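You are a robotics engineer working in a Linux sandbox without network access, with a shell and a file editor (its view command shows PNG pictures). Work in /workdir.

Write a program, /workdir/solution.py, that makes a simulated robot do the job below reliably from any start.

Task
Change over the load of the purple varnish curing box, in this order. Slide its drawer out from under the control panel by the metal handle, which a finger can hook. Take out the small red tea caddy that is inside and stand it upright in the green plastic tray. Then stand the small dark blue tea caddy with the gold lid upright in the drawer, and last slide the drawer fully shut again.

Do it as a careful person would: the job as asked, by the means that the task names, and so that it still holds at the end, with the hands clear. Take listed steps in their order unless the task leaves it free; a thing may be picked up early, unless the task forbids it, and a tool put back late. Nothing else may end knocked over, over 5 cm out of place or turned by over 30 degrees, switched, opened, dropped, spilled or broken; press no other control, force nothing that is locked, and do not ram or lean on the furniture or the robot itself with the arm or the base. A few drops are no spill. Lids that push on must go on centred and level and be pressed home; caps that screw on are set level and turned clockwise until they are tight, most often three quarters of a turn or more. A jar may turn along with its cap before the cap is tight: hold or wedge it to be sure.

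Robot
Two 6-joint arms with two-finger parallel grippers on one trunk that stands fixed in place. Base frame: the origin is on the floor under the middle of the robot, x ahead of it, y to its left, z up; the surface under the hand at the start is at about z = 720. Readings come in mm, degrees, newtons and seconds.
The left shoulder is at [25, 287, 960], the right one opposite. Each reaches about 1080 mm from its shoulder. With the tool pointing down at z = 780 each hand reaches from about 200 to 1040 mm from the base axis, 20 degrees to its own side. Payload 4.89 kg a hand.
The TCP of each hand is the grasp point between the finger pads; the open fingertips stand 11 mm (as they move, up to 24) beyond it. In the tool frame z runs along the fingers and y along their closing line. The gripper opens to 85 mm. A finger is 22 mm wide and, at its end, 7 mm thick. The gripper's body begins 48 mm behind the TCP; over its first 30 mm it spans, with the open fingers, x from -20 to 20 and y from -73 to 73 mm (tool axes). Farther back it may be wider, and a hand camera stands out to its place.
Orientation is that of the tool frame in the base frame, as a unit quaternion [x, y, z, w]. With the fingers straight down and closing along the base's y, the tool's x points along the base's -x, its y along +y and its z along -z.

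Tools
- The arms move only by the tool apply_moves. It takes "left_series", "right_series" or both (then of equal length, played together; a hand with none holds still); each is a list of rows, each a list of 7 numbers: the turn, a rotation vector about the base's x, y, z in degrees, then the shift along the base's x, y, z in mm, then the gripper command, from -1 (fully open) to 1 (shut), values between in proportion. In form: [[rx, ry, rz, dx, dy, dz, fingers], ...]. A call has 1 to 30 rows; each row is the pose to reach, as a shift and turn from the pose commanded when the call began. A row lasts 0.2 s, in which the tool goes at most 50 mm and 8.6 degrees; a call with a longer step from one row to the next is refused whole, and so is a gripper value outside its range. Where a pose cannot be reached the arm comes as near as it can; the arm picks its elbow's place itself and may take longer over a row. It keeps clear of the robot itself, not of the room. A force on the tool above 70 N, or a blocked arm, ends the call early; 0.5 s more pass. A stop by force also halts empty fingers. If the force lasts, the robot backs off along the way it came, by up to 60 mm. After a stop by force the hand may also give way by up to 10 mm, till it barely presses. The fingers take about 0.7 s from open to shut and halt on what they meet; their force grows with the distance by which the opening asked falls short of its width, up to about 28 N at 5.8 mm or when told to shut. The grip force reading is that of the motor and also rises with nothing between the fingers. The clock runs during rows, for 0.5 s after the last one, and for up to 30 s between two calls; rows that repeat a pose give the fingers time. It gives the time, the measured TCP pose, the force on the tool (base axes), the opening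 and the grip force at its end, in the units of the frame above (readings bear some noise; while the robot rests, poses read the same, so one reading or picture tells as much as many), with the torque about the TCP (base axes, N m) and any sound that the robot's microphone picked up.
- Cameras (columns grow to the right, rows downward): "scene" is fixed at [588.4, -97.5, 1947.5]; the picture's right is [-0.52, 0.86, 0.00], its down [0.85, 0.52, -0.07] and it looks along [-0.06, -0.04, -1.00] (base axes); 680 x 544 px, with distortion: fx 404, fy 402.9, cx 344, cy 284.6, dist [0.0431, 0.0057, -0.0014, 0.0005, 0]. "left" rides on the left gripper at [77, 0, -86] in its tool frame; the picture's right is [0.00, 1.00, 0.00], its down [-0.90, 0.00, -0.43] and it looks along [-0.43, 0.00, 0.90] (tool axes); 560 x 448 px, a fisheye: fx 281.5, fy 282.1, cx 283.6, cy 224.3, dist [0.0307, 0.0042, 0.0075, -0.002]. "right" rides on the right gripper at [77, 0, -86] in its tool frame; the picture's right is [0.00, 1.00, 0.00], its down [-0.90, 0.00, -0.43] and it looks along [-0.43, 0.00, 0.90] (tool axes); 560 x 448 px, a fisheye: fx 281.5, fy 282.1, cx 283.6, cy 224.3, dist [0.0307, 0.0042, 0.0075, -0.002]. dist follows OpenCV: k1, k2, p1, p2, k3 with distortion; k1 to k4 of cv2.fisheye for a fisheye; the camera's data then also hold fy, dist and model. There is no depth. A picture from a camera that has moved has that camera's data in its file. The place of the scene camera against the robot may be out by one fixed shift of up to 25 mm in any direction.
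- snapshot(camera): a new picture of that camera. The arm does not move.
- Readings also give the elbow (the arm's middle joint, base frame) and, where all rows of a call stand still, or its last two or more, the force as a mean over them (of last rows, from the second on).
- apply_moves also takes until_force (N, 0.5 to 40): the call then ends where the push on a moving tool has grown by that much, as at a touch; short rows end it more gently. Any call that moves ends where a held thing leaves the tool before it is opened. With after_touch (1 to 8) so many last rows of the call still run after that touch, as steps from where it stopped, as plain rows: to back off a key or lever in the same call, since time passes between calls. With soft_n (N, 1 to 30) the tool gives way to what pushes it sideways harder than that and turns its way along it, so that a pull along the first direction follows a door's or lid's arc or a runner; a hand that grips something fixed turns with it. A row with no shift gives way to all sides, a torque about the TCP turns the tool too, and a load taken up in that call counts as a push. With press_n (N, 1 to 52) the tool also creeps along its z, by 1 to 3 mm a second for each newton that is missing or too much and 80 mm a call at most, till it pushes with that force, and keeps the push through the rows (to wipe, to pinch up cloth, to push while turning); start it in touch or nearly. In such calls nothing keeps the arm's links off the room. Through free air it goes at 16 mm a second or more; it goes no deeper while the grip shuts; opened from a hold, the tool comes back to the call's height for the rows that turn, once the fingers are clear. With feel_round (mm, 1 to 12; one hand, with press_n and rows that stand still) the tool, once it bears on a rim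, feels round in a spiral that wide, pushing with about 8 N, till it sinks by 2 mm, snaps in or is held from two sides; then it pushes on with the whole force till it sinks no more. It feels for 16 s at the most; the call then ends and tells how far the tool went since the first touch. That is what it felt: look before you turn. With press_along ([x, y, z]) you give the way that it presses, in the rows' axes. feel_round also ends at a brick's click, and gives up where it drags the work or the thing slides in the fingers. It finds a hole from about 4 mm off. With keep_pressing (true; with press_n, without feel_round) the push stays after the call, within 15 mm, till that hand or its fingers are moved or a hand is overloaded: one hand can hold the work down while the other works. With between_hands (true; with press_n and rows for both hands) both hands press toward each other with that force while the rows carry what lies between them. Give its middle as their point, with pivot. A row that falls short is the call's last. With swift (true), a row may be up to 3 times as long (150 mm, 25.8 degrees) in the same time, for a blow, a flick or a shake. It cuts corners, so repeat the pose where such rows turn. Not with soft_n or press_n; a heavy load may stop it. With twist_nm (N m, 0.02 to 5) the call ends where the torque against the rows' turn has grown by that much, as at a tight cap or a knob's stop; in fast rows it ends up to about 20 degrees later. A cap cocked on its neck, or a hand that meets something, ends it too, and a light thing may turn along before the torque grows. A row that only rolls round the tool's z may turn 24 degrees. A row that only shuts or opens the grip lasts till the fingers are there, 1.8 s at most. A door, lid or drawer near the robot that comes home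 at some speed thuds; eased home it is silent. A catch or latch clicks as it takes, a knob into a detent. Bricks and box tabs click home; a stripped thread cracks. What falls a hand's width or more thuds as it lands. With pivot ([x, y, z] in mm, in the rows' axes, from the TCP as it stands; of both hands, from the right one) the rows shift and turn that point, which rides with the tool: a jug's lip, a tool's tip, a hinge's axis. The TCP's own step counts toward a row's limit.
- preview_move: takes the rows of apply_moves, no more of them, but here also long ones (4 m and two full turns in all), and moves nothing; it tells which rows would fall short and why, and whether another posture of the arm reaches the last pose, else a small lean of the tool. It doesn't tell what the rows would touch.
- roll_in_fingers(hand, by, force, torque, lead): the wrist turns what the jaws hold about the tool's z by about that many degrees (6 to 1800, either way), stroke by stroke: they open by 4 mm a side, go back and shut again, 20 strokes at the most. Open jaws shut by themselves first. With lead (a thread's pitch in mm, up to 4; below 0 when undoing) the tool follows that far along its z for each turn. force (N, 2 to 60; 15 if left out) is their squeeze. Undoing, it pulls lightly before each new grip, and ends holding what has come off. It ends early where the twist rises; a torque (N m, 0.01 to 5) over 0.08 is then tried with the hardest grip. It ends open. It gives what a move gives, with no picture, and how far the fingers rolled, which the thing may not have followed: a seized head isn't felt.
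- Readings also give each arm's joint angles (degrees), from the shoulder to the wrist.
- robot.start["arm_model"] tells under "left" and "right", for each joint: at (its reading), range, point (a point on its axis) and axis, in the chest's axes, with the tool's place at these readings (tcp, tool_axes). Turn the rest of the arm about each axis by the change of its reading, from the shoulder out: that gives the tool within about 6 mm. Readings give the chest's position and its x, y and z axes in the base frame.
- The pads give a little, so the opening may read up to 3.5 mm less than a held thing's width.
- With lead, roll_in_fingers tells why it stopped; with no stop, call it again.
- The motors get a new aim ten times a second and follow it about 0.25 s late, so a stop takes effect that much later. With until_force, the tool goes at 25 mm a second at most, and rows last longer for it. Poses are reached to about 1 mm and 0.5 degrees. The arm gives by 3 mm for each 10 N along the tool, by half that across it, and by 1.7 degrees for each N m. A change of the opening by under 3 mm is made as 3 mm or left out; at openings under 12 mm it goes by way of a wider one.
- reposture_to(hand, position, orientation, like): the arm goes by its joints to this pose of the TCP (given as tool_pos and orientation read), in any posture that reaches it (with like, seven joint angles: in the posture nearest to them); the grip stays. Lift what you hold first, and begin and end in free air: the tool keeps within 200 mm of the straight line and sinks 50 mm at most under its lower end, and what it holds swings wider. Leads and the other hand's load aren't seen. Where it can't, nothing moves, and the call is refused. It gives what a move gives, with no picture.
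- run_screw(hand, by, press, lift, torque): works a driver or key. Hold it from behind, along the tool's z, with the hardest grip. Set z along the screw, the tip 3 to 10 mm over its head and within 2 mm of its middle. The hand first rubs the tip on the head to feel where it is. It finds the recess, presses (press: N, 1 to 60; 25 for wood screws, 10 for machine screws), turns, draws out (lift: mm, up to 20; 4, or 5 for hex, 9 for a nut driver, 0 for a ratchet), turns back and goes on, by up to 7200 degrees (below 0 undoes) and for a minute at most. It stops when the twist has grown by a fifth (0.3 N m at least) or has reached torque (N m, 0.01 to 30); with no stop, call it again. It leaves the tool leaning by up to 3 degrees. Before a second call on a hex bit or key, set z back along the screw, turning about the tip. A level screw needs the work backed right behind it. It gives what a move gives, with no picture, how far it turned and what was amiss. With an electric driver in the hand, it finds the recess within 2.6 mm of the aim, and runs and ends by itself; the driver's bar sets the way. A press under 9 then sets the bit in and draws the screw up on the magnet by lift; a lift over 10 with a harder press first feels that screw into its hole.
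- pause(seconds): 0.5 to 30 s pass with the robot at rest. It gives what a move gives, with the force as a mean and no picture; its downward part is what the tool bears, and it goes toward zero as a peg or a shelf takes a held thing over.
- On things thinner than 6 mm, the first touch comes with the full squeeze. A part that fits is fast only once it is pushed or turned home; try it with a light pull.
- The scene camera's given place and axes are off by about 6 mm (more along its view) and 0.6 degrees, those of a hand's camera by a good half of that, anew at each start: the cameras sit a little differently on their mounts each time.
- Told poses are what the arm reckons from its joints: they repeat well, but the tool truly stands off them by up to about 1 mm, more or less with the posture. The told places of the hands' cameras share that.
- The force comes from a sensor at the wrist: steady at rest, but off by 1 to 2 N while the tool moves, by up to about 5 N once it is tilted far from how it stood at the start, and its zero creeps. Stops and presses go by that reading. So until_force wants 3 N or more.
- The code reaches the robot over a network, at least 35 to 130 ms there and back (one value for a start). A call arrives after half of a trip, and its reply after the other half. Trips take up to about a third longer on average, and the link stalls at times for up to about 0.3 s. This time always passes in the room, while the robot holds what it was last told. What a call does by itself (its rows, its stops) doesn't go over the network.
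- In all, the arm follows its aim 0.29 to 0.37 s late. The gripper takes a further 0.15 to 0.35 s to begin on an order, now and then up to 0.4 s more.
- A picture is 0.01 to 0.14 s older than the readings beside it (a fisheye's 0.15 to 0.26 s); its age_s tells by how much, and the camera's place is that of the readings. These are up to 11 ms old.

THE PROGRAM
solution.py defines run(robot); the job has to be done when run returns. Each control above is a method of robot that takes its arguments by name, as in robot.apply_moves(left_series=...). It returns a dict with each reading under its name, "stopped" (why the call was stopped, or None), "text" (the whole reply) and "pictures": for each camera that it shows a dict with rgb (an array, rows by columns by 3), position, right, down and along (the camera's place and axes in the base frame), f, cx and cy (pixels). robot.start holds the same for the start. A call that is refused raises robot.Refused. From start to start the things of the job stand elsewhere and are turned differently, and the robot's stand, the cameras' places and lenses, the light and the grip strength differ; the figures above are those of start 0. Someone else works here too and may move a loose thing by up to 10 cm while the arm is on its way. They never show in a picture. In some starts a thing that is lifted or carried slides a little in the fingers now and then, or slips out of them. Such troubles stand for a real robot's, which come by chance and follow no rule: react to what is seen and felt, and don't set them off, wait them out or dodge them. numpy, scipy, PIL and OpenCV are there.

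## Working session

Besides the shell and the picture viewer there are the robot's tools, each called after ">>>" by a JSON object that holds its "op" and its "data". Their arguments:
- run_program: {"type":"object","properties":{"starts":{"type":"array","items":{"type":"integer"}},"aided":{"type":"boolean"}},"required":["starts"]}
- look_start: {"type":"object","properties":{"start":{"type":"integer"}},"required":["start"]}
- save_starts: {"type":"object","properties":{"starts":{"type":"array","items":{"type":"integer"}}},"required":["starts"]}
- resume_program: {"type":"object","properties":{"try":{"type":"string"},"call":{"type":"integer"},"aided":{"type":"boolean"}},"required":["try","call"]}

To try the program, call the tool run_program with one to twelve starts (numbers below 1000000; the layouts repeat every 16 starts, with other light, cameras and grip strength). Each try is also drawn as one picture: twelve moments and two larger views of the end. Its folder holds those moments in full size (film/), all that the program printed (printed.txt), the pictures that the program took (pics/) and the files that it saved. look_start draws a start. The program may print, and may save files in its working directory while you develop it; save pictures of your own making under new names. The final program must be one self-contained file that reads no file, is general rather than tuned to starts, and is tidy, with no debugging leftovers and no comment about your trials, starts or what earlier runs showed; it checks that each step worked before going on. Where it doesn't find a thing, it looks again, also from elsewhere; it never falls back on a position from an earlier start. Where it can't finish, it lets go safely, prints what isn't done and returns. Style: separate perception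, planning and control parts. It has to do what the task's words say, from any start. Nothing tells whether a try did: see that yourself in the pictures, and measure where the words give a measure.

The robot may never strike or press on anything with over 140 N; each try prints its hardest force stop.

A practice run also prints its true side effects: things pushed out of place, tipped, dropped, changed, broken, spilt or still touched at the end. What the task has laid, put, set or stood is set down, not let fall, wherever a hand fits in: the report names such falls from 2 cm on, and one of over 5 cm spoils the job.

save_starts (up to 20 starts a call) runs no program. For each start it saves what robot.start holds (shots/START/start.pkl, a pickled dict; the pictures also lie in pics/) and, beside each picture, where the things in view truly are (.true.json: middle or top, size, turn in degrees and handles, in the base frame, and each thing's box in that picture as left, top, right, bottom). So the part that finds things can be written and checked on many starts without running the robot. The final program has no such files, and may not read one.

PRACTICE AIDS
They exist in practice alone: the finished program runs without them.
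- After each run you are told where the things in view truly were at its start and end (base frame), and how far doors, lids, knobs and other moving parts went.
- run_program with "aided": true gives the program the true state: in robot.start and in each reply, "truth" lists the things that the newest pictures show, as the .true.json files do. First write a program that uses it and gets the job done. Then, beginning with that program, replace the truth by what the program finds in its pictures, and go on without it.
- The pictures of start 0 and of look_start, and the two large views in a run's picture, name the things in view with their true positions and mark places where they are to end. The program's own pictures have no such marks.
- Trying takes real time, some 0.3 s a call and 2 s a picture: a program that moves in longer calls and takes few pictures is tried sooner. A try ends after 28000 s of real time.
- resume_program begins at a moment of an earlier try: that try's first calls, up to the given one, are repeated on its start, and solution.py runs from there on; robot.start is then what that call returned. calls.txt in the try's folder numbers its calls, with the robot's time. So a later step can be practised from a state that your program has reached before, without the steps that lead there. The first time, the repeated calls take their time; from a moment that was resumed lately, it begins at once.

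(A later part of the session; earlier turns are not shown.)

```bash
cd /workdir && cat src/3_planning.py
```

```text
# ======================================================================================
# Planning
# ======================================================================================

HOVER_Z = TABLE_Z + 180.0
PARKING = {"left": np.array([380.0, 560, 1050, 0, 0, 0]),
           "right": np.array([380.0, -560, 1050, 0, 0, 0])}
YAWS = np.arange(-240.0, 241.0, 15.0)
PITCHES = np.arange(-63.0, 46.0, 4.5)
OPENING_COSTS = {80.0: 0.0, 66.0: 1.5, 57.0: 4.5}
GRIP_DEPTH = 13.0       # a held caddy's middle lies this far beyond the TCP
BAR_DEPTH = 5.0         # and the held handle bar this far
BAR_OPENING = 30.0
LEAST_ROOM = -3.0       # the hand's model is a little generous, and a descent stops on touch
AMPLE_ROOM = 25.0


class Chain:
    """The joints of one arm; it works on many postures at once."""

    def __init__(self, start, side):
        model, chest = start["arm_model"][side], np.array(start["chest axes"])
        moving = np.linalg.norm(model["axis"], axis=1) > 0.5
        self.points = start["chest position"] + np.array(model["point"])[moving] @ chest
        self.axes = unit(np.array(model["axis"])[moving] @ chest)
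        self.home = np.array(model["at"])[moving]
        self.home_pose = pose_of(start[f"{side}_tool_pos"], start[f"{side}_orientation"])
        low, high = np.array(model["range"])[moving].T
        margins = np.array([10, 10, 13, 10, 10, 6])
        self.low, self.high = low + margins, high - margins
        self.low[4], self.high[4] = 20.0, 160.0     # the wrist never passes through straight

    def forward(self, joints):
        """The TCP, the tool's axes, and a point and the direction of each joint's axis."""
        turn, shift = np.tile(np.eye(3), (len(joints), 1, 1)), np.zeros((len(joints), 3))
        points, axes = [], []
        for point, axis, angles in zip(self.points, self.axes, (joints - self.home).T):
            points.append(turn @ point + shift)
            axes.append(turn @ axis)
            turn = turn @ Rotation.from_rotvec(np.outer(angles, axis), degrees=True).as_matrix()
            shift = points[-1] - turn @ point
        return (turn @ self.home_pose[:3] + shift, turn @ orientation(self.home_pose),
                np.stack(points, axis=1), np.stack(axes, axis=1))

    def solve(self, poses):
        """Which poses the arm reaches in its present kind of posture, and for each
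        points along its forearm and wrist. A pose's yaw counts its full turns."""
        out, home = poses[:, :2] - self.points[0, :2], self.home_pose[:3] - self.points[0]
        swing = wrap(np.degrees(np.arctan2(out[:, 1], out[:, 0])) - bearing(home))
        joints = np.tile(self.home, (len(poses), 1))
        joints[:, 0] += swing * self.axes[0, 2]
        joints[:, 5] += (poses[:, 3] - self.home_pose[3] - swing) * self.axes[5, 2]
        goals = orientation(poses)
        for _ in range(20):
            joints[:, :5] = joints[:, :5].clip(self.low[:5], self.high[:5])
            tcp, tool, points, axes = self.forward(joints)
            twist = Rotation.from_matrix(goals @ tool.transpose(0, 2, 1)).as_rotvec()
            error = np.c_[poses[:, :3] - tcp, 300 * twist]
            effect = np.concatenate([np.cross(axes, tcp[:, None] - points), 300 * axes], axis=2)
            step = np.linalg.solve(effect @ effect.transpose(0, 2, 1) + 100 * np.eye(6),
                                   effect @ error[:, :, None])[:, :, 0]
            joints += np.degrees(step).clip(-20, 20)
        reached = ((np.linalg.norm(error, axis=1) < 1.0)
                   & (joints[:, 5] > self.low[5]) & (joints[:, 5] < self.high[5]))
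        nodes = [(points[:, 2] + points[:, 3]) / 2, points[:, 3], points[:, 4],
                 tcp - 242 * tool[:, :, 2], tcp - 170 * tool[:, :, 2]]
        links = [np.linspace(a + 25 * unit(a - b), b, 4, axis=1) for a, b in zip(nodes, nodes[1:])]
        return reached, np.concatenate(links, axis=1)


def distance_to(obstacles, points):
    """For each set of points (sets, points, 3) the least distance to any obstacle,
    negative inside one. Beyond 100 mm it is not told apart."""
    least = np.full(len(points), 100.0)
    middles = points.mean(axis=1)
    spread = np.linalg.norm(points - middles[:, None], axis=2).max(initial=0.0)

    def signed(frame, block, where):
        local = frame.to_local(where)
        excess = np.maximum(block[0] - local, local - block[1])
        outside = np.maximum(excess, 0.0)
        length = np.sqrt(np.einsum("...i,...i", outside, outside))
        depth = np.maximum(np.maximum(excess[..., 0], excess[..., 1]), excess[..., 2])
        return length + np.minimum(depth, 0.0)

    for frame, block in obstacles:
        near = signed(frame, block, middles) - spread < least
        least[near] = np.minimum(least[near], signed(frame, block, points[near]).min(axis=1))
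    return least


def hover(poses):
    raised = np.array(poses, float)
    raised[..., 2] = HOVER_Z
    return raised


def tilt_cost(pitch):
    return (pitch / 25) ** 2


def camera_places(poses):
    return poses[:, :3] + orientation(poses) @ CAMERA_PLACE


def grips(centre, yaws, pitches):
    """Poses that hold a caddy with its middle at a point."""
    poses = np.array([(*centre, yaw, 0.0, pitch) for yaw in yaws for pitch in pitches])
    poses[:, :3] -= GRIP_DEPTH * orientation(poses)[:, :, 2]
    return poses


def bar_grip(drawer, hold):
    """The pose that pinches the handle bar; hold is (yaw against the box, lean)."""
    bar = drawer.to_base((0, 0, BAR_HEIGHT))
    return backed(np.r_[bar, drawer.yaw + hold[0], hold[1], 0.0], BAR_DEPTH)


def bar_look(drawer, hold):
    """A pose from which the bar is seen against the drawer's front."""
    return np.r_[drawer.to_base((-130, 0, BAR_HEIGHT + 80)), bar_grip(drawer, hold)[3:]]


@dataclass(frozen=True)
class Move:
    """One carry of a caddy. The goal is the name of a bin, or "table" on a detour; the
    height is that of the caddy's middle over the floor there."""
    side: str
    pick: np.ndarray
    opening: float
    goal: str
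    height: float
    place: np.ndarray
    release: float


class Planner:
    """Chooses among poses by reach, by room round the hand and by a few preferences."""

    def __init__(self, start, bench):
        self.chains = {side: Chain(start, side) for side in PARKING}
        self.bench = bench

    def room(self, side, poses, hand, without=None):
        """The distance of hand and arm from the obstacles; -inf for poses out of reach."""
        reached, links = self.chains[side].solve(poses)
        obstacles = self.bench.obstacles(without)
        points = poses[reached, None, :3] + hand @ orientation(poses[reached]).transpose(0, 2, 1)
        over_table = links[reached, :, 2].min(axis=1) - TABLE_Z - 20
        room = np.full(len(poses), -np.inf)
        room[reached] = np.minimum(
            distance_to(obstacles, points),
            np.minimum(distance_to(obstacles, links[reached]), over_table) - LINK_RADIUS)
        return room

    def sight_costs(self, poses, target, without):
        """A cost for obstacles near the camera's line of sight to a point."""
        line = np.linspace(camera_places(poses), np.tile(target, (len(poses), 1)), 30, axis=1)
        room = distance_to(self.bench.obstacles(without), line[:, :-3])
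        return (np.maximum(0.0, 30 - room) / 15) ** 2 + 10 * (room < 5)

    def grip_costs(self, side, poses, floor, colour):
        """The cost of going straight down to each pose and moving the fingers there,
        and the opening that goes with it."""
        shut = np.vstack(finger_parts(2 * CADDY_RADIUS))
        usable = self.chains[side].solve(hover(poses))[0]
        costs, openings = np.full(len(poses), np.inf), np.zeros(len(poses))
        for opening, price in OPENING_COSTS.items():
            hand = np.vstack([hand_points(opening), shut])
            usable &= poses[:, 2] + (orientation(poses)[:, 2] @ hand.T).min(axis=1) > floor + 3
            room = np.full(len(poses), -np.inf)
            room[usable] = self.room(side, poses[usable], hand, colour)
            cost = (price + tilt_cost(poses[:, 5]) + (np.maximum(0.0, AMPLE_ROOM - room) / 7) ** 2
                    + np.maximum(0.0, 6 - room))
            better = (room > LEAST_ROOM) & (cost < costs)
            costs[better], openings[better] = cost[better], opening
            usable &= (room > -15) & (room < AMPLE_ROOM)
        return costs, openings

    @staticmethod
    def travel_costs(now, poses):
        return (np.linalg.norm(poses[:, :2] - now[:2], axis=1) / 800
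                + np.abs(poses[:, 3:] - now[3:]).sum(axis=1) / 120)

    def handle_hold(self):
        """The arm and the hold with the most room over the drawer's whole travel."""
        def merit(choice):
            side, hold = choice
            rooms = []
            for extension in (0.0, DRAWER_TRAVEL):
                planner = copy(self)
                planner.bench = replace(self.bench, extension=extension)
                grip = bar_grip(planner.bench.drawer, hold)
                look = bar_look(planner.bench.drawer, hold)
                rooms += [*planner.room(side, np.array([backed(grip, 15), backed(grip, 60)]),
                                        hand_points(BAR_OPENING), "handle"),
                          *planner.room(side, look[None], hand_points(FULL_GAP))]
                if not self.chains[side].solve(shifted(grip, (10, 0, 0))[None])[0][0]:
                    return -np.inf
            return min(12.0, *rooms)

        choices = [(side, (-90.0 * sense, lean * sense))
                   for lean in (45, 40, 35) for side in self.chains for sense in (1, -1)]
        best = max(choices, key=merit)
        if merit(best) < 0:
            raise Unfinished("neither arm has room to work the drawer's handle")
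        return best

    def looks(self, target, now, distance):
        """Up to two (side, pose) that see a point aslant, from different directions."""
        poses = np.array([(0, 0, 0, yaw, 0, pitch) for yaw in YAWS[::2] for pitch in (5, 20, 35)])
        rays = np.array([np.sin(0.55) * heading(yaw) - np.cos(0.55) * UP for yaw in poses[:, 3]])
        poses[:, :3] = target - distance * rays - camera_places(poses)
        ranked = []
        for side in self.chains:
            room = self.room(side, poses, hand_points(FULL_GAP))
            costs = (self.sight_costs(poses, target + 20 * UP, "caddies")
                     + self.travel_costs(now[side], poses) + np.abs(poses[:, 5] - 20) / 15)
            ranked += [(costs[i], side, poses[i]) for i in np.flatnonzero(room > AMPLE_ROOM)]
        ranked.sort(key=lambda look: look[0])
        others = [look for look in ranked if abs(wrap(look[2][3] - ranked[0][2][3])) > 80]
        return [(side, pose) for _, side, pose in ranked[:1] + others[:1]]

    def picks(self, colour, now, shunned):
        """(cost, side, pose, opening) of all ways to take a caddy, the cheapest first."""
        caddy = self.bench.caddies[colour]
        yaws = YAWS + self.bench.box.yaw
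        if caddy.lying:
            yaws = bearing(caddy.axis) + np.array([-360, -180, 0, 180, 360])
        poses = grips(caddy.centre, yaws, PITCHES)
        extra = self.sight_costs(hover(poses), caddy.centre + caddy.half_height * UP, colour)
        for yaw in shunned:
            extra += 6 * (np.abs(wrap(2 * (poses[:, 3] - yaw))) < 60)
        found = []
        for side in self.chains:
            costs, openings = self.grip_costs(side, poses, caddy.centre[2] - caddy.half_height, colour)
            costs += self.travel_costs(now[side], poses) + extra
            found += [(costs[i], side, poses[i], openings[i]) for i in np.flatnonzero(costs < np.inf)]
        return sorted(found, key=lambda pick: pick[0])

    def placing(self, colour, side, start, pitch, goal, height, budget=np.inf):
        """(cost, pose, opening) of the best way to set a caddy down; inf if there is none."""
        if goal == "table":
            spots = np.reshape(self.bench.bare_spots, (-1, 3))
            spots = spots[[self.bench.floor_under(spot) == TABLE_Z for spot in spots]]
            off_aim = np.linalg.norm(spots - (650, 0, TABLE_Z), axis=1) / 300
        else:
            compartment = self.bench.bins()[goal]
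            spots = compartment.spots(CADDY_RADIUS + 22, 5)
            off_aim = (np.linalg.norm(spots - compartment.middle, axis=1) / 50) ** 2
        best = (np.inf, None, None)
        for i in np.argsort(off_aim):
            body = cylinder(spots[i] + height * UP, UP, CADDY_RADIUS + 6, [0])
            if off_aim[i] + tilt_cost(pitch) > min(best[0], budget):
                break
            if distance_to(self.bench.obstacles(colour), body[None])[0] < 10:
                continue
            poses = grips(spots[i] + height * UP, YAWS + self.bench.box.yaw, [pitch])
            costs, openings = self.grip_costs(side, poses, spots[i][2], colour)
            costs += np.abs(poses[:, 3] - start[3]) / 120 + off_aim[i]
            if costs.min() < best[0]:
                best = (costs.min(), poses[np.argmin(costs)], openings[np.argmin(costs)])
        return best

    def move(self, colour, goal, now, shunned):
        """The carry that stands a caddy in its goal, or else one that brings that nearer.
        Pitching the hand by a right angle on the way turns the caddy by as much."""
        caddy = self.bench.caddies[colour]
        standing, lying = CADDY_HEIGHT / 2, CADDY_RADIUS
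        picks = self.picks(colour, now, shunned)

        def righting(pose):
            return [0] if caddy.upright else [90 * round(heading(pose[3]) @ caddy.axis)]

        if caddy.upright or caddy.lying:
            stages = [(goal, standing, righting), ("table", standing, righting)]
        else:
            stages = [("table", lying, lambda pose: [90, -90])]
        stages.append(("table", caddy.half_height, lambda pose: [0]))
        for stage, height, turns in stages:
            best, least, known = None, np.inf, {}
            for cost, side, pick, opening in picks:
                for pitch in pick[5] + np.array(turns(pick)):
                    if cost >= least or not PITCHES[0] <= pitch <= PITCHES[-1]:
                        continue
                    if (side, pitch) not in known:
                        known[side, pitch] = self.placing(colour, side, pick, pitch, stage, height,
                                                          least - cost)
                    more, place, release = known[side, pitch]
                    if cost + more < least:
                        best = Move(side, pick, opening, stage, height, place, release)
                        least = cost + more
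            if best is not None:
                return best
        raise Setback(f"there is no clear way to take the {colour} caddy")

    def route(self, side, start, goal, gap, load=None):
        """Poses to pass on the way to a goal; straight if that is clear."""
        hand = hand_points(round(gap))
        if load is not None:
            hand = np.vstack([hand, cylinder(GRIP_DEPTH * UP, UP, 28, (-28, 0, 28), 8)])
        routes = [[goal]]
        for shift in ((-80, 0, 0), (0, 0, 110), (-80, 0, 110), (-170, 0, 0), (-170, 0, 110)):
            middle = shifted((start + goal) / 2, shift)
            routes += [[middle, goal], [shifted(start, shift), shifted(goal, shift), goal],
                       [np.r_[middle[:3], start[3:]], np.r_[middle[:3], goal[3:]], goal]]
        hub = np.array([560.0, PARKING[side][1] / 2, 1020.0])
        routes.append([np.r_[hub, start[3:]], np.r_[hub, goal[3:]], goal])
        ends = self.room(side, np.array([start, goal]), hand, load)
        enough = min([20.0, *(ends[ends > 0] - 2)])
        rooms = []
        for route in routes:
            legs = [np.linspace(a, b, 25)[1:] for a, b in zip([start] + route, route)]
            rooms.append(self.room(side, np.vstack(legs), hand, load).min())
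            if rooms[-1] >= enough:
                return route
        if max(rooms) < 0:
            raise Setback(f"there is no clear way for the {side} arm")
        return routes[np.argmax(rooms)]
```

```bash
cd /workdir && cat src/4_control.py src/5_job.py
```

```text
# ======================================================================================
# Control
# ======================================================================================

SHUT = 0.0
FREE_STEP, LOADED_STEP, TURN_STEP = 45.0, 30.0, 8.0     # at most, in one row
GIVE = 0.17     # about how far the arm gives for each newton


class Arm:
    """One arm with its gripper and its camera."""

    def __init__(self, robot, side):
        self.robot, self.side = robot, side
        self.pose = np.zeros(6)
        self._read(robot.start)
        self.asked_gap = min(self.gap, FULL_GAP)
        self.camera_offset = camera_offset(robot.start["pictures"][side], self.pose, self.gap)

    def _read(self, reply):
        pose = pose_of(reply[f"{self.side}_tool_pos"], reply[f"{self.side}_orientation"])
        pose[3] = self.pose[3] + wrap(pose[3] - self.pose[3])
        self.pose = pose
        self.gap = reply[f"{self.side}_finger_gap"]
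        self.force = np.array(reply[f"{self.side}_contact_force"])

    def _play(self, turns, shifts, **options):
        """Runs rows and tells why they were stopped, if they were."""
        fingers = np.full(len(shifts), 1 - 2 * self.asked_gap / FULL_GAP)
        rows = np.c_[turns, shifts, fingers].tolist()
        reply = self.robot.apply_moves(**{f"{self.side}_series": rows}, **options)
        self._read(reply)
        return reply["stopped"]

    def holds(self, width):
        return self.asked_gap == SHUT and abs(self.gap - width) < 5

    def look(self):
        picture = self.robot.snapshot(camera=self.side)["pictures"][self.side]
        return View(picture, self.pose, self.gap, self.camera_offset)

    def set_gap(self, gap):
        self.asked_gap = gap
        self._play(np.zeros((3, 3)), np.zeros((3, 3)))

    def move(self, goal):
        """Goes straight to a pose through free air, easing in and out."""
        start, way = self.pose, goal - self.pose
        step = LOADED_STEP if self.asked_gap == SHUT else FREE_STEP
        rows = np.pi / 2 * max(np.linalg.norm(way[:3]) / step, np.abs(way[3:]).sum() / TURN_STEP)
        calls = int(rows // 24) + 1
        eased = (1 - np.cos(np.linspace(0, np.pi, int(rows / calls) + 4)[1:])) / 2
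        for call in range(calls):
            poses = start + np.outer((call + eased) / calls, way)
            turns = Rotation.from_matrix(orientation(poses) @ orientation(self.pose).T)
            stopped = self._play(turns.as_rotvec(degrees=True), poses[:, :3] - self.pose[:3])
            if stopped:
                raise Setback(f"the {self.side} arm was {stopped}")
        if np.abs(goal - self.pose).max() > 8:
            raise Setback(f"the {self.side} arm did not reach its aim")

    def shift(self, shift, step, **options):
        """Shifts the tool at an even pace; tells why it was stopped, if it was."""
        count = int(np.linalg.norm(shift) // step) + 1
        for rows in np.array_split(np.arange(count), -(-count // 30)):
            shifts = np.outer(np.arange(1, len(rows) + 1) / count, shift)
            stopped = self._play(np.zeros_like(shifts), shifts, **options)
            if stopped:
                return stopped
        return None

    def feel_to(self, point, step=5.0, force=6.0):
        """Goes toward a point till it touches something; tells whether it stopped early."""
        return self.shift(point - self.pose[:3], step, until_force=force) is not None

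    def slide(self, direction, length, rest_force, press):
        """Slides what the fingers hold along its runners to their end, which is about
        length away, and presses it there. Sideways it gives way to the runners. Yields
        the distance gone after each stretch."""
        start, gone, friction = self.pose[:3], 0.0, 0.0
        for _ in range(30):
            load = self.force - rest_force
            resistance, left = -load @ direction, length - gone
            if resistance > 50 or (left < 3 and resistance > friction + press):
                self.shift(0.8 * GIVE * load, 2.0)
                return
            if left > 4:
                friction = resistance
            stretch = np.clip(left - 5, 2.5, 35 if gone else 15)
            sideways = GIVE * (load + resistance * direction)
            self.shift(stretch * direction + sideways, 6.0 if stretch > 10 else 2.0)
            if not self.holds(2 * BAR_RADIUS):
                raise Setback("the handle slipped from the fingers")
            gone = (self.pose[:3] - start) @ direction
            yield gone


# ======================================================================================
# The job
# ======================================================================================

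ATTEMPTS = 8
SEARCH_POINTS = [np.array([x, y, TABLE_Z]) for y in (-400, 0, -700, 400) for x in (800, 450)]


class Job:
    """The steps of the job. Each one looks, acts and checks the outcome."""

    def __init__(self, robot):
        self.robot = robot
        self.bench = Bench()
        self.planner = Planner(robot.start, self.bench)
        self.arms = {side: Arm(robot, side) for side in PARKING}
        self.handle_arm = self.handle_hold = None

    # ---- getting about

    def poses(self):
        return {side: arm.pose for side, arm in self.arms.items()}

    def follow_route(self, arm, goal, load=None):
        for pose in self.planner.route(arm.side, arm.pose, goal, arm.gap, load):
            arm.move(pose)

    def park(self, but=None):
        for arm in self.arms.values():
            if arm is not but and np.abs(arm.pose - PARKING[arm.side]).max() > 10:
                self.follow_route(arm, PARKING[arm.side])

    def travel(self, arm, goal, load=None):
        """Takes an arm to a pose, with the other one out of the way."""
        self.park(but=arm)
        if load is None:
            arm.asked_gap = FULL_GAP
        self.follow_route(arm, goal, load)

    # ---- finding things

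    def scene(self):
        self.park()
        return View(self.robot.snapshot(camera="scene")["pictures"]["scene"])

    def views_of(self, point, distance=300.0):
        """A hand camera's view of a point, and then one from another side."""
        for side, pose in self.planner.looks(point, self.poses(), distance):
            try:
                self.travel(self.arms[side], pose)
            except Setback as setback:
                print(f"Leaving out one view: {setback}.")
                continue
            yield self.arms[side].look()

    def views(self, likely=None):
        """Ever more views: of the likely place, of the scene, and all over the table."""
        if likely is not None:
            yield from self.views_of(likely)
        yield self.scene()
        for point in SEARCH_POINTS:
            yield from self.views_of(point, 440.0)

    def survey(self):
        bench = self.bench
        for view in self.views():
            bench.bare_spots += find_bare_spots(view)
            bench.box = bench.box or find_box(view)
            tray, seen = find_tray(view) or (None, 0.0)
            if bench.tray is None and seen > 0.75:
                bench.tray = tray
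            if bench.box and bench.tray:
                break
        else:
            raise Unfinished(f"the {'tray' if bench.box else 'box'} was not found")
        side, self.handle_hold = self.planner.handle_hold()
        self.handle_arm = self.arms[side]
        bench.box = self.sight_bar()

    def sight_bar(self):
        """Where the drawer is, seen by its bar from close before it."""
        arm, drawer = self.handle_arm, self.bench.drawer
        for aside in ((0, 0, 0), (0, 0, 0), (-50, 0, 0), (-30, 50, 25), (-30, -50, 25)):
            self.travel(arm, shifted(bar_look(drawer, self.handle_hold), aside))
            found = find_bar(arm.look(), drawer)
            if found is not None:
                if np.linalg.norm(found.origin - drawer.origin) < 15:
                    return found
                drawer = found
        raise Unfinished("the drawer's handle was not found")

    def sightings(self, view, colour, near=None):
        """What may be this caddy in a view; the other one is left out."""
        others = [caddy.centre for name, caddy in self.bench.caddies.items() if name != colour]
        found = [caddy for caddy in find_caddies(view, colour, self.bench)
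                 if caddy.colour_seen or all(apart(caddy.centre, other) > 35 for other in others)]
        if near is not None:
            found.sort(key=lambda caddy: apart(caddy.centre, near) / 1000 - caddy.fit)
        return found

    def sight_caddy(self, view, colour, near):
        """The caddy as a close view shows it about a point, or None."""
        return next((caddy for caddy in self.sightings(view, colour, near)
                     if caddy.fit > GOOD_FIT and apart(caddy.centre, near) < 170), None)

    def find_caddy(self, colour, likely=None):
        """Searches till a close view has shown the caddy's shape and its colour."""
        self.bench.caddies.pop(colour, None)
        ruled_out = []
        for view in self.views(likely):
            for guess in self.sightings(view, colour, likely)[:2]:
                if any(apart(guess.centre, point) < 40 for point in ruled_out):
                    continue
                close = [view] if np.linalg.norm(view.position - guess.centre) < 380 else []
                for closer in itertools.chain(close, self.views_of(guess.centre)):
                    caddy = self.sight_caddy(closer, colour, guess.centre)
                    if caddy is not None and caddy.colour_seen:
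                        self.bench.caddies[colour] = caddy
                        return
                ruled_out.append(guess.centre)
        raise Unfinished(f"the {colour} caddy was not found")

    # ---- the drawer

    def note_extension(self):
        self.bench.extension = -self.bench.box.to_local(self.sight_bar().origin)[0]

    def slide_drawer(self, extension, press):
        """Pinches the handle and slides the drawer to one end of its travel."""
        arm, bench = self.handle_arm, self.bench
        grip, before = bar_grip(bench.drawer, self.handle_hold), bench.extension
        arm.asked_gap = BAR_OPENING
        arm.move(backed(grip, 60))
        rest_force = arm.force
        try:
            arm.feel_to(grip[:3], force=8.0)
            if np.linalg.norm(arm.pose[:3] - grip[:3]) > 10:
                raise Setback("a finger met something before the handle")
            arm.set_gap(SHUT)
            if not arm.holds(2 * BAR_RADIUS):
                raise Setback("the fingers missed the handle")
            sense = 1.0 if extension > 0 else -1.0
            for gone in arm.slide(-sense * heading(bench.box.yaw), sense * (extension - before),
                                  rest_force, press):
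                bench.extension = before + sense * gone
        finally:
            arm.set_gap(BAR_OPENING)
            arm.move(backed(arm.pose, 60))
            arm.move(bar_look(bench.drawer, self.handle_hold))

    def work_drawer(self, extension, tolerance, press):
        """Slides the drawer till a look at its handle shows it where it is wanted."""
        for _ in range(ATTEMPTS // 2):
            try:
                self.slide_drawer(extension, press)
            except Setback as setback:
                print(f"Setback: {setback}.")
            self.note_extension()
            if abs(self.bench.extension - extension) < tolerance:
                return
            press += 10
        raise Unfinished(f"the drawer stands {self.bench.extension:.0f} mm out")

    def open_drawer(self):
        self.work_drawer(DRAWER_TRAVEL, 15.0, press=5.0)

    def shut_drawer(self):
        self.note_extension()
        self.work_drawer(0.0, 2.0, press=15.0)

    # ---- the caddies

    def line_up(self, colour, goal, shunned):
        """Plans the next carry and hovers over the caddy till it is seen to stay put."""
        move = self.planner.move(colour, goal, self.poses(), shunned)
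        for _ in range(ATTEMPTS):
            arm, last = self.arms[move.side], self.bench.caddies[colour]
            self.travel(arm, hover(move.pick))
            caddy = self.sight_caddy(arm.look(), colour, last.centre)
            if caddy is None:
                raise Setback(f"the {colour} caddy does not show where it was")
            self.bench.caddies[colour] = caddy
            move = self.planner.move(colour, goal, self.poses(), shunned)
            if move.side == arm.side and np.abs(hover(move.pick) - arm.pose).max() < 16:
                return move
        raise Setback(f"the {colour} caddy keeps moving")

    def pick_up(self, arm, move, colour):
        arm.asked_gap = move.opening
        arm.move(hover(move.pick))
        try:
            arm.feel_to(move.pick[:3])
            if arm.pose[2] > move.pick[2] + 15:
                raise Setback(f"the hand met something over the {colour} caddy")
            arm.set_gap(SHUT)
            if not arm.holds(2 * CADDY_RADIUS):
                raise Setback(f"the fingers missed the {colour} caddy")
        except Setback:
            arm.set_gap(move.opening)
            raise
        finally:
            arm.move(hover(arm.pose))
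        if not arm.holds(2 * CADDY_RADIUS):
            raise Setback(f"the {colour} caddy slipped from the fingers")

    def carry(self, arm, move, colour):
        """Takes the caddy over its place, following the tray if that has been moved."""
        for _ in range(ATTEMPTS):
            self.travel(arm, hover(move.place), colour)
            if move.goal != "tray":
                return move
            tray, _ = find_tray(arm.look(), self.bench.tray) or (None, 0.0)
            if tray is None or not moved(self.bench.tray, tray):
                return move
            self.bench.tray = tray
            _, place, release = self.planner.placing(colour, arm.side, arm.pose, move.place[5],
                                                     move.goal, move.height)
            if place is None:
                break
            move = replace(move, place=place, release=release)
        raise Setback("there is no clear place in the tray")

    def set_down(self, arm, place, release, colour):
        """Lowers the caddy till the floor bears it, lets go and rises."""
        try:
            arm.feel_to(place[:3] + 20 * UP, force=5.0)
            touched = arm.feel_to(place[:3] - 8 * UP, step=2.0, force=5.0)
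            if not arm.holds(2 * CADDY_RADIUS):
                raise Setback(f"the {colour} caddy slipped from the fingers")
            if not touched or arm.pose[2] > place[2] + 35:
                raise Setback(f"the {colour} caddy did not meet the floor where it should")
            arm.set_gap(release)
        finally:
            arm.move(hover(arm.pose))

    def stand_caddy(self, colour, goal, likely=None):
        """Stands a caddy upright in a bin, finding it anew after each setback."""
        shunned = []
        self.find_caddy(colour, likely)
        for _ in range(ATTEMPTS):
            move, caddy = None, None
            try:
                move = self.line_up(colour, goal, shunned)
                arm = self.arms[move.side]
                self.pick_up(arm, move, colour)
                move = self.carry(arm, move, colour)
                self.set_down(arm, move.place, move.release, colour)
                caddy = self.sight_caddy(arm.look(), colour, move.place)
            except Setback as setback:
                print(f"Setback: {setback}.")
                if move is not None:
                    shunned.append(move.pick[3])
                    self.put_back(self.arms[move.side], move, colour)
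                self.find_caddy(colour, self.last_place(colour, move))
                continue
            if caddy is None:
                self.find_caddy(colour, move.place[:3])
            else:
                self.bench.caddies[colour] = caddy
            caddy = self.bench.caddies[colour]
            if caddy.upright and self.bench.bins()[goal].covers(caddy.centre, CADDY_RADIUS - 8):
                return
        raise Unfinished(f"the {colour} caddy could not be stood in the {goal}")

    def last_place(self, colour, move):
        if move is None:
            return self.bench.caddies[colour].centre
        under_hand = self.arms[move.side].pose[:3]
        return np.r_[under_hand[:2], self.bench.floor_under(under_hand) + CADDY_RADIUS]

    def put_back(self, arm, move, colour):
        """If the caddy is still in the hand, returns it to where it was taken from."""
        if arm.holds(2 * CADDY_RADIUS):
            self.travel(arm, hover(move.pick), colour)
            self.set_down(arm, move.pick, move.opening, colour)

    def unload(self):
        self.stand_caddy("red", "tray", self.bench.bins()["drawer"].middle)

    def load(self):
        self.stand_caddy("blue", "drawer")


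def run(robot):
    job = Job(robot)
    steps = [("finding the box and the tray", job.survey),
             ("opening the drawer", job.open_drawer),
             ("standing the red caddy in the tray", job.unload),
             ("standing the blue caddy in the drawer", job.load),
             ("shutting the drawer", job.shut_drawer)]
    try:
        while steps:
            steps[0][1]()
            print(f"Done: {steps.pop(0)[0]}.")
    except (Setback, Unfinished, robot.Refused) as trouble:
        print(f"Stopped: {trouble}. Not done: {'; '.join(name for name, _ in steps)}.")
    try:
        job.park()
    except (Setback, robot.Refused) as trouble:
        print(f"The arms stay where they are: {trouble}.")
```

```bash
cd /workdir && cat dev/wrap.py dev/mk.sh; ls runs; ls runs/006_start2 | head -50
```

```text
# ---------------- dev wrapper
import pickle, time, traceback
np.set_printoptions(precision=1, suppress=True, linewidth=220)
_run = run
class Spy:
    def __init__(s, robot):
        s.r = robot; s.start = robot.start; s.Refused = robot.Refused; s.n = 0; s.last = dict(robot.start); s.t0 = time.time()
    def apply_moves(s, **k):
        r = s.r.apply_moves(**k); s.n += 1; s.last.update(r)
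        side = 'left' if 'left_series' in k else 'right'; rows = k[side + '_series']
        print('  #%d t%.1f %s n%d %s uf%s ->' % (s.n, r['clock'], side[0], len(rows), np.array(rows[-1]), k.get('until_force', '')),
              pose_of(r[side + '_tool_pos'], r[side + '_orientation']), 'F', r[side + '_contact_force'], 'gap', r[side + '_finger_gap'],
              (r['stopped'] or '')[:150], [l for l in r['text'].split('\n') if 'sound' in l or 'short' in l or 'heard' in l])
        return r
    def snapshot(s, camera):
        r = s.r.snapshot(camera=camera); s.n += 1
        d = {k: v for k, v in s.last.items() if k != 'pictures'}; d.update(r)
        pickle.dump(d, open('v%03d_%s.pkl' % (s.n, camera), 'wb'))
        print('  #%d snap %s' % (s.n, camera), [(t['centre'], t['tilt']) for t in r.get('truth', []) if t['name'] == 'small tea caddy'],
              [(t['top'], t['yaw']) for t in r.get('truth', []) if t['name'] == 'pass tray'], [(t.get('handles'), t['now']) for t in r.get('truth', []) if t['name'] == 'varnish curing box drawer'])
        return r
def _log(name, show):
    f = globals()[name]
    def g(*a, **k):
        out = f(*a, **k); print('   ', name, show(out)); return out
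    globals()[name] = g
_log('find_box', lambda b: b); _log('find_bar', lambda b: b); _log('find_tray', lambda b: b); _log('camera_offset', lambda b: b)
_log('find_caddies', lambda cs: [(c.centre, c.axis, round(float(c.fit), 2), int(c.colour_seen)) for c in cs])
_move = Planner.move
def _mv(self, *a):
    m = _move(self, *a); print('    PLAN', m, 'room', self.room(m.side, m.pick[None], hand_points(m.opening), a[0])); return m
Planner.move = _mv
def run(robot):
    spy = Spy(robot)
    try: _run(spy)
    except Exception: traceback.print_exc(); print(traceback.format_exc())
    print('real time %.0f s' % (time.time() - spy.t0))
#!/bin/bash
cd /workdir
if [ "$1" = final ]; then cat src/*.py > solution.py; else cat src/*.py dev/wrap.py > solution.py; fi
python3 -c "import ast;ast.parse(open('solution.py').read())" && wc -l solution.py
002_start6
003_start6
004_start6
005_start2
006_start2
calls.txt
film
film.png
pics
printed.txt
solution.py
v003_scene.pkl
v006_left.pkl
v008_left.pkl
v027_left.pkl
v029_left.pkl
v032_left.pkl
v038_left.pkl
v043_left.pkl
v046_scene.pkl
v048_right.pkl
v050_right.pkl
v057_right.pkl
v059_right.pkl
v069_right.pkl
v074_left.pkl
v095_left.pkl
```

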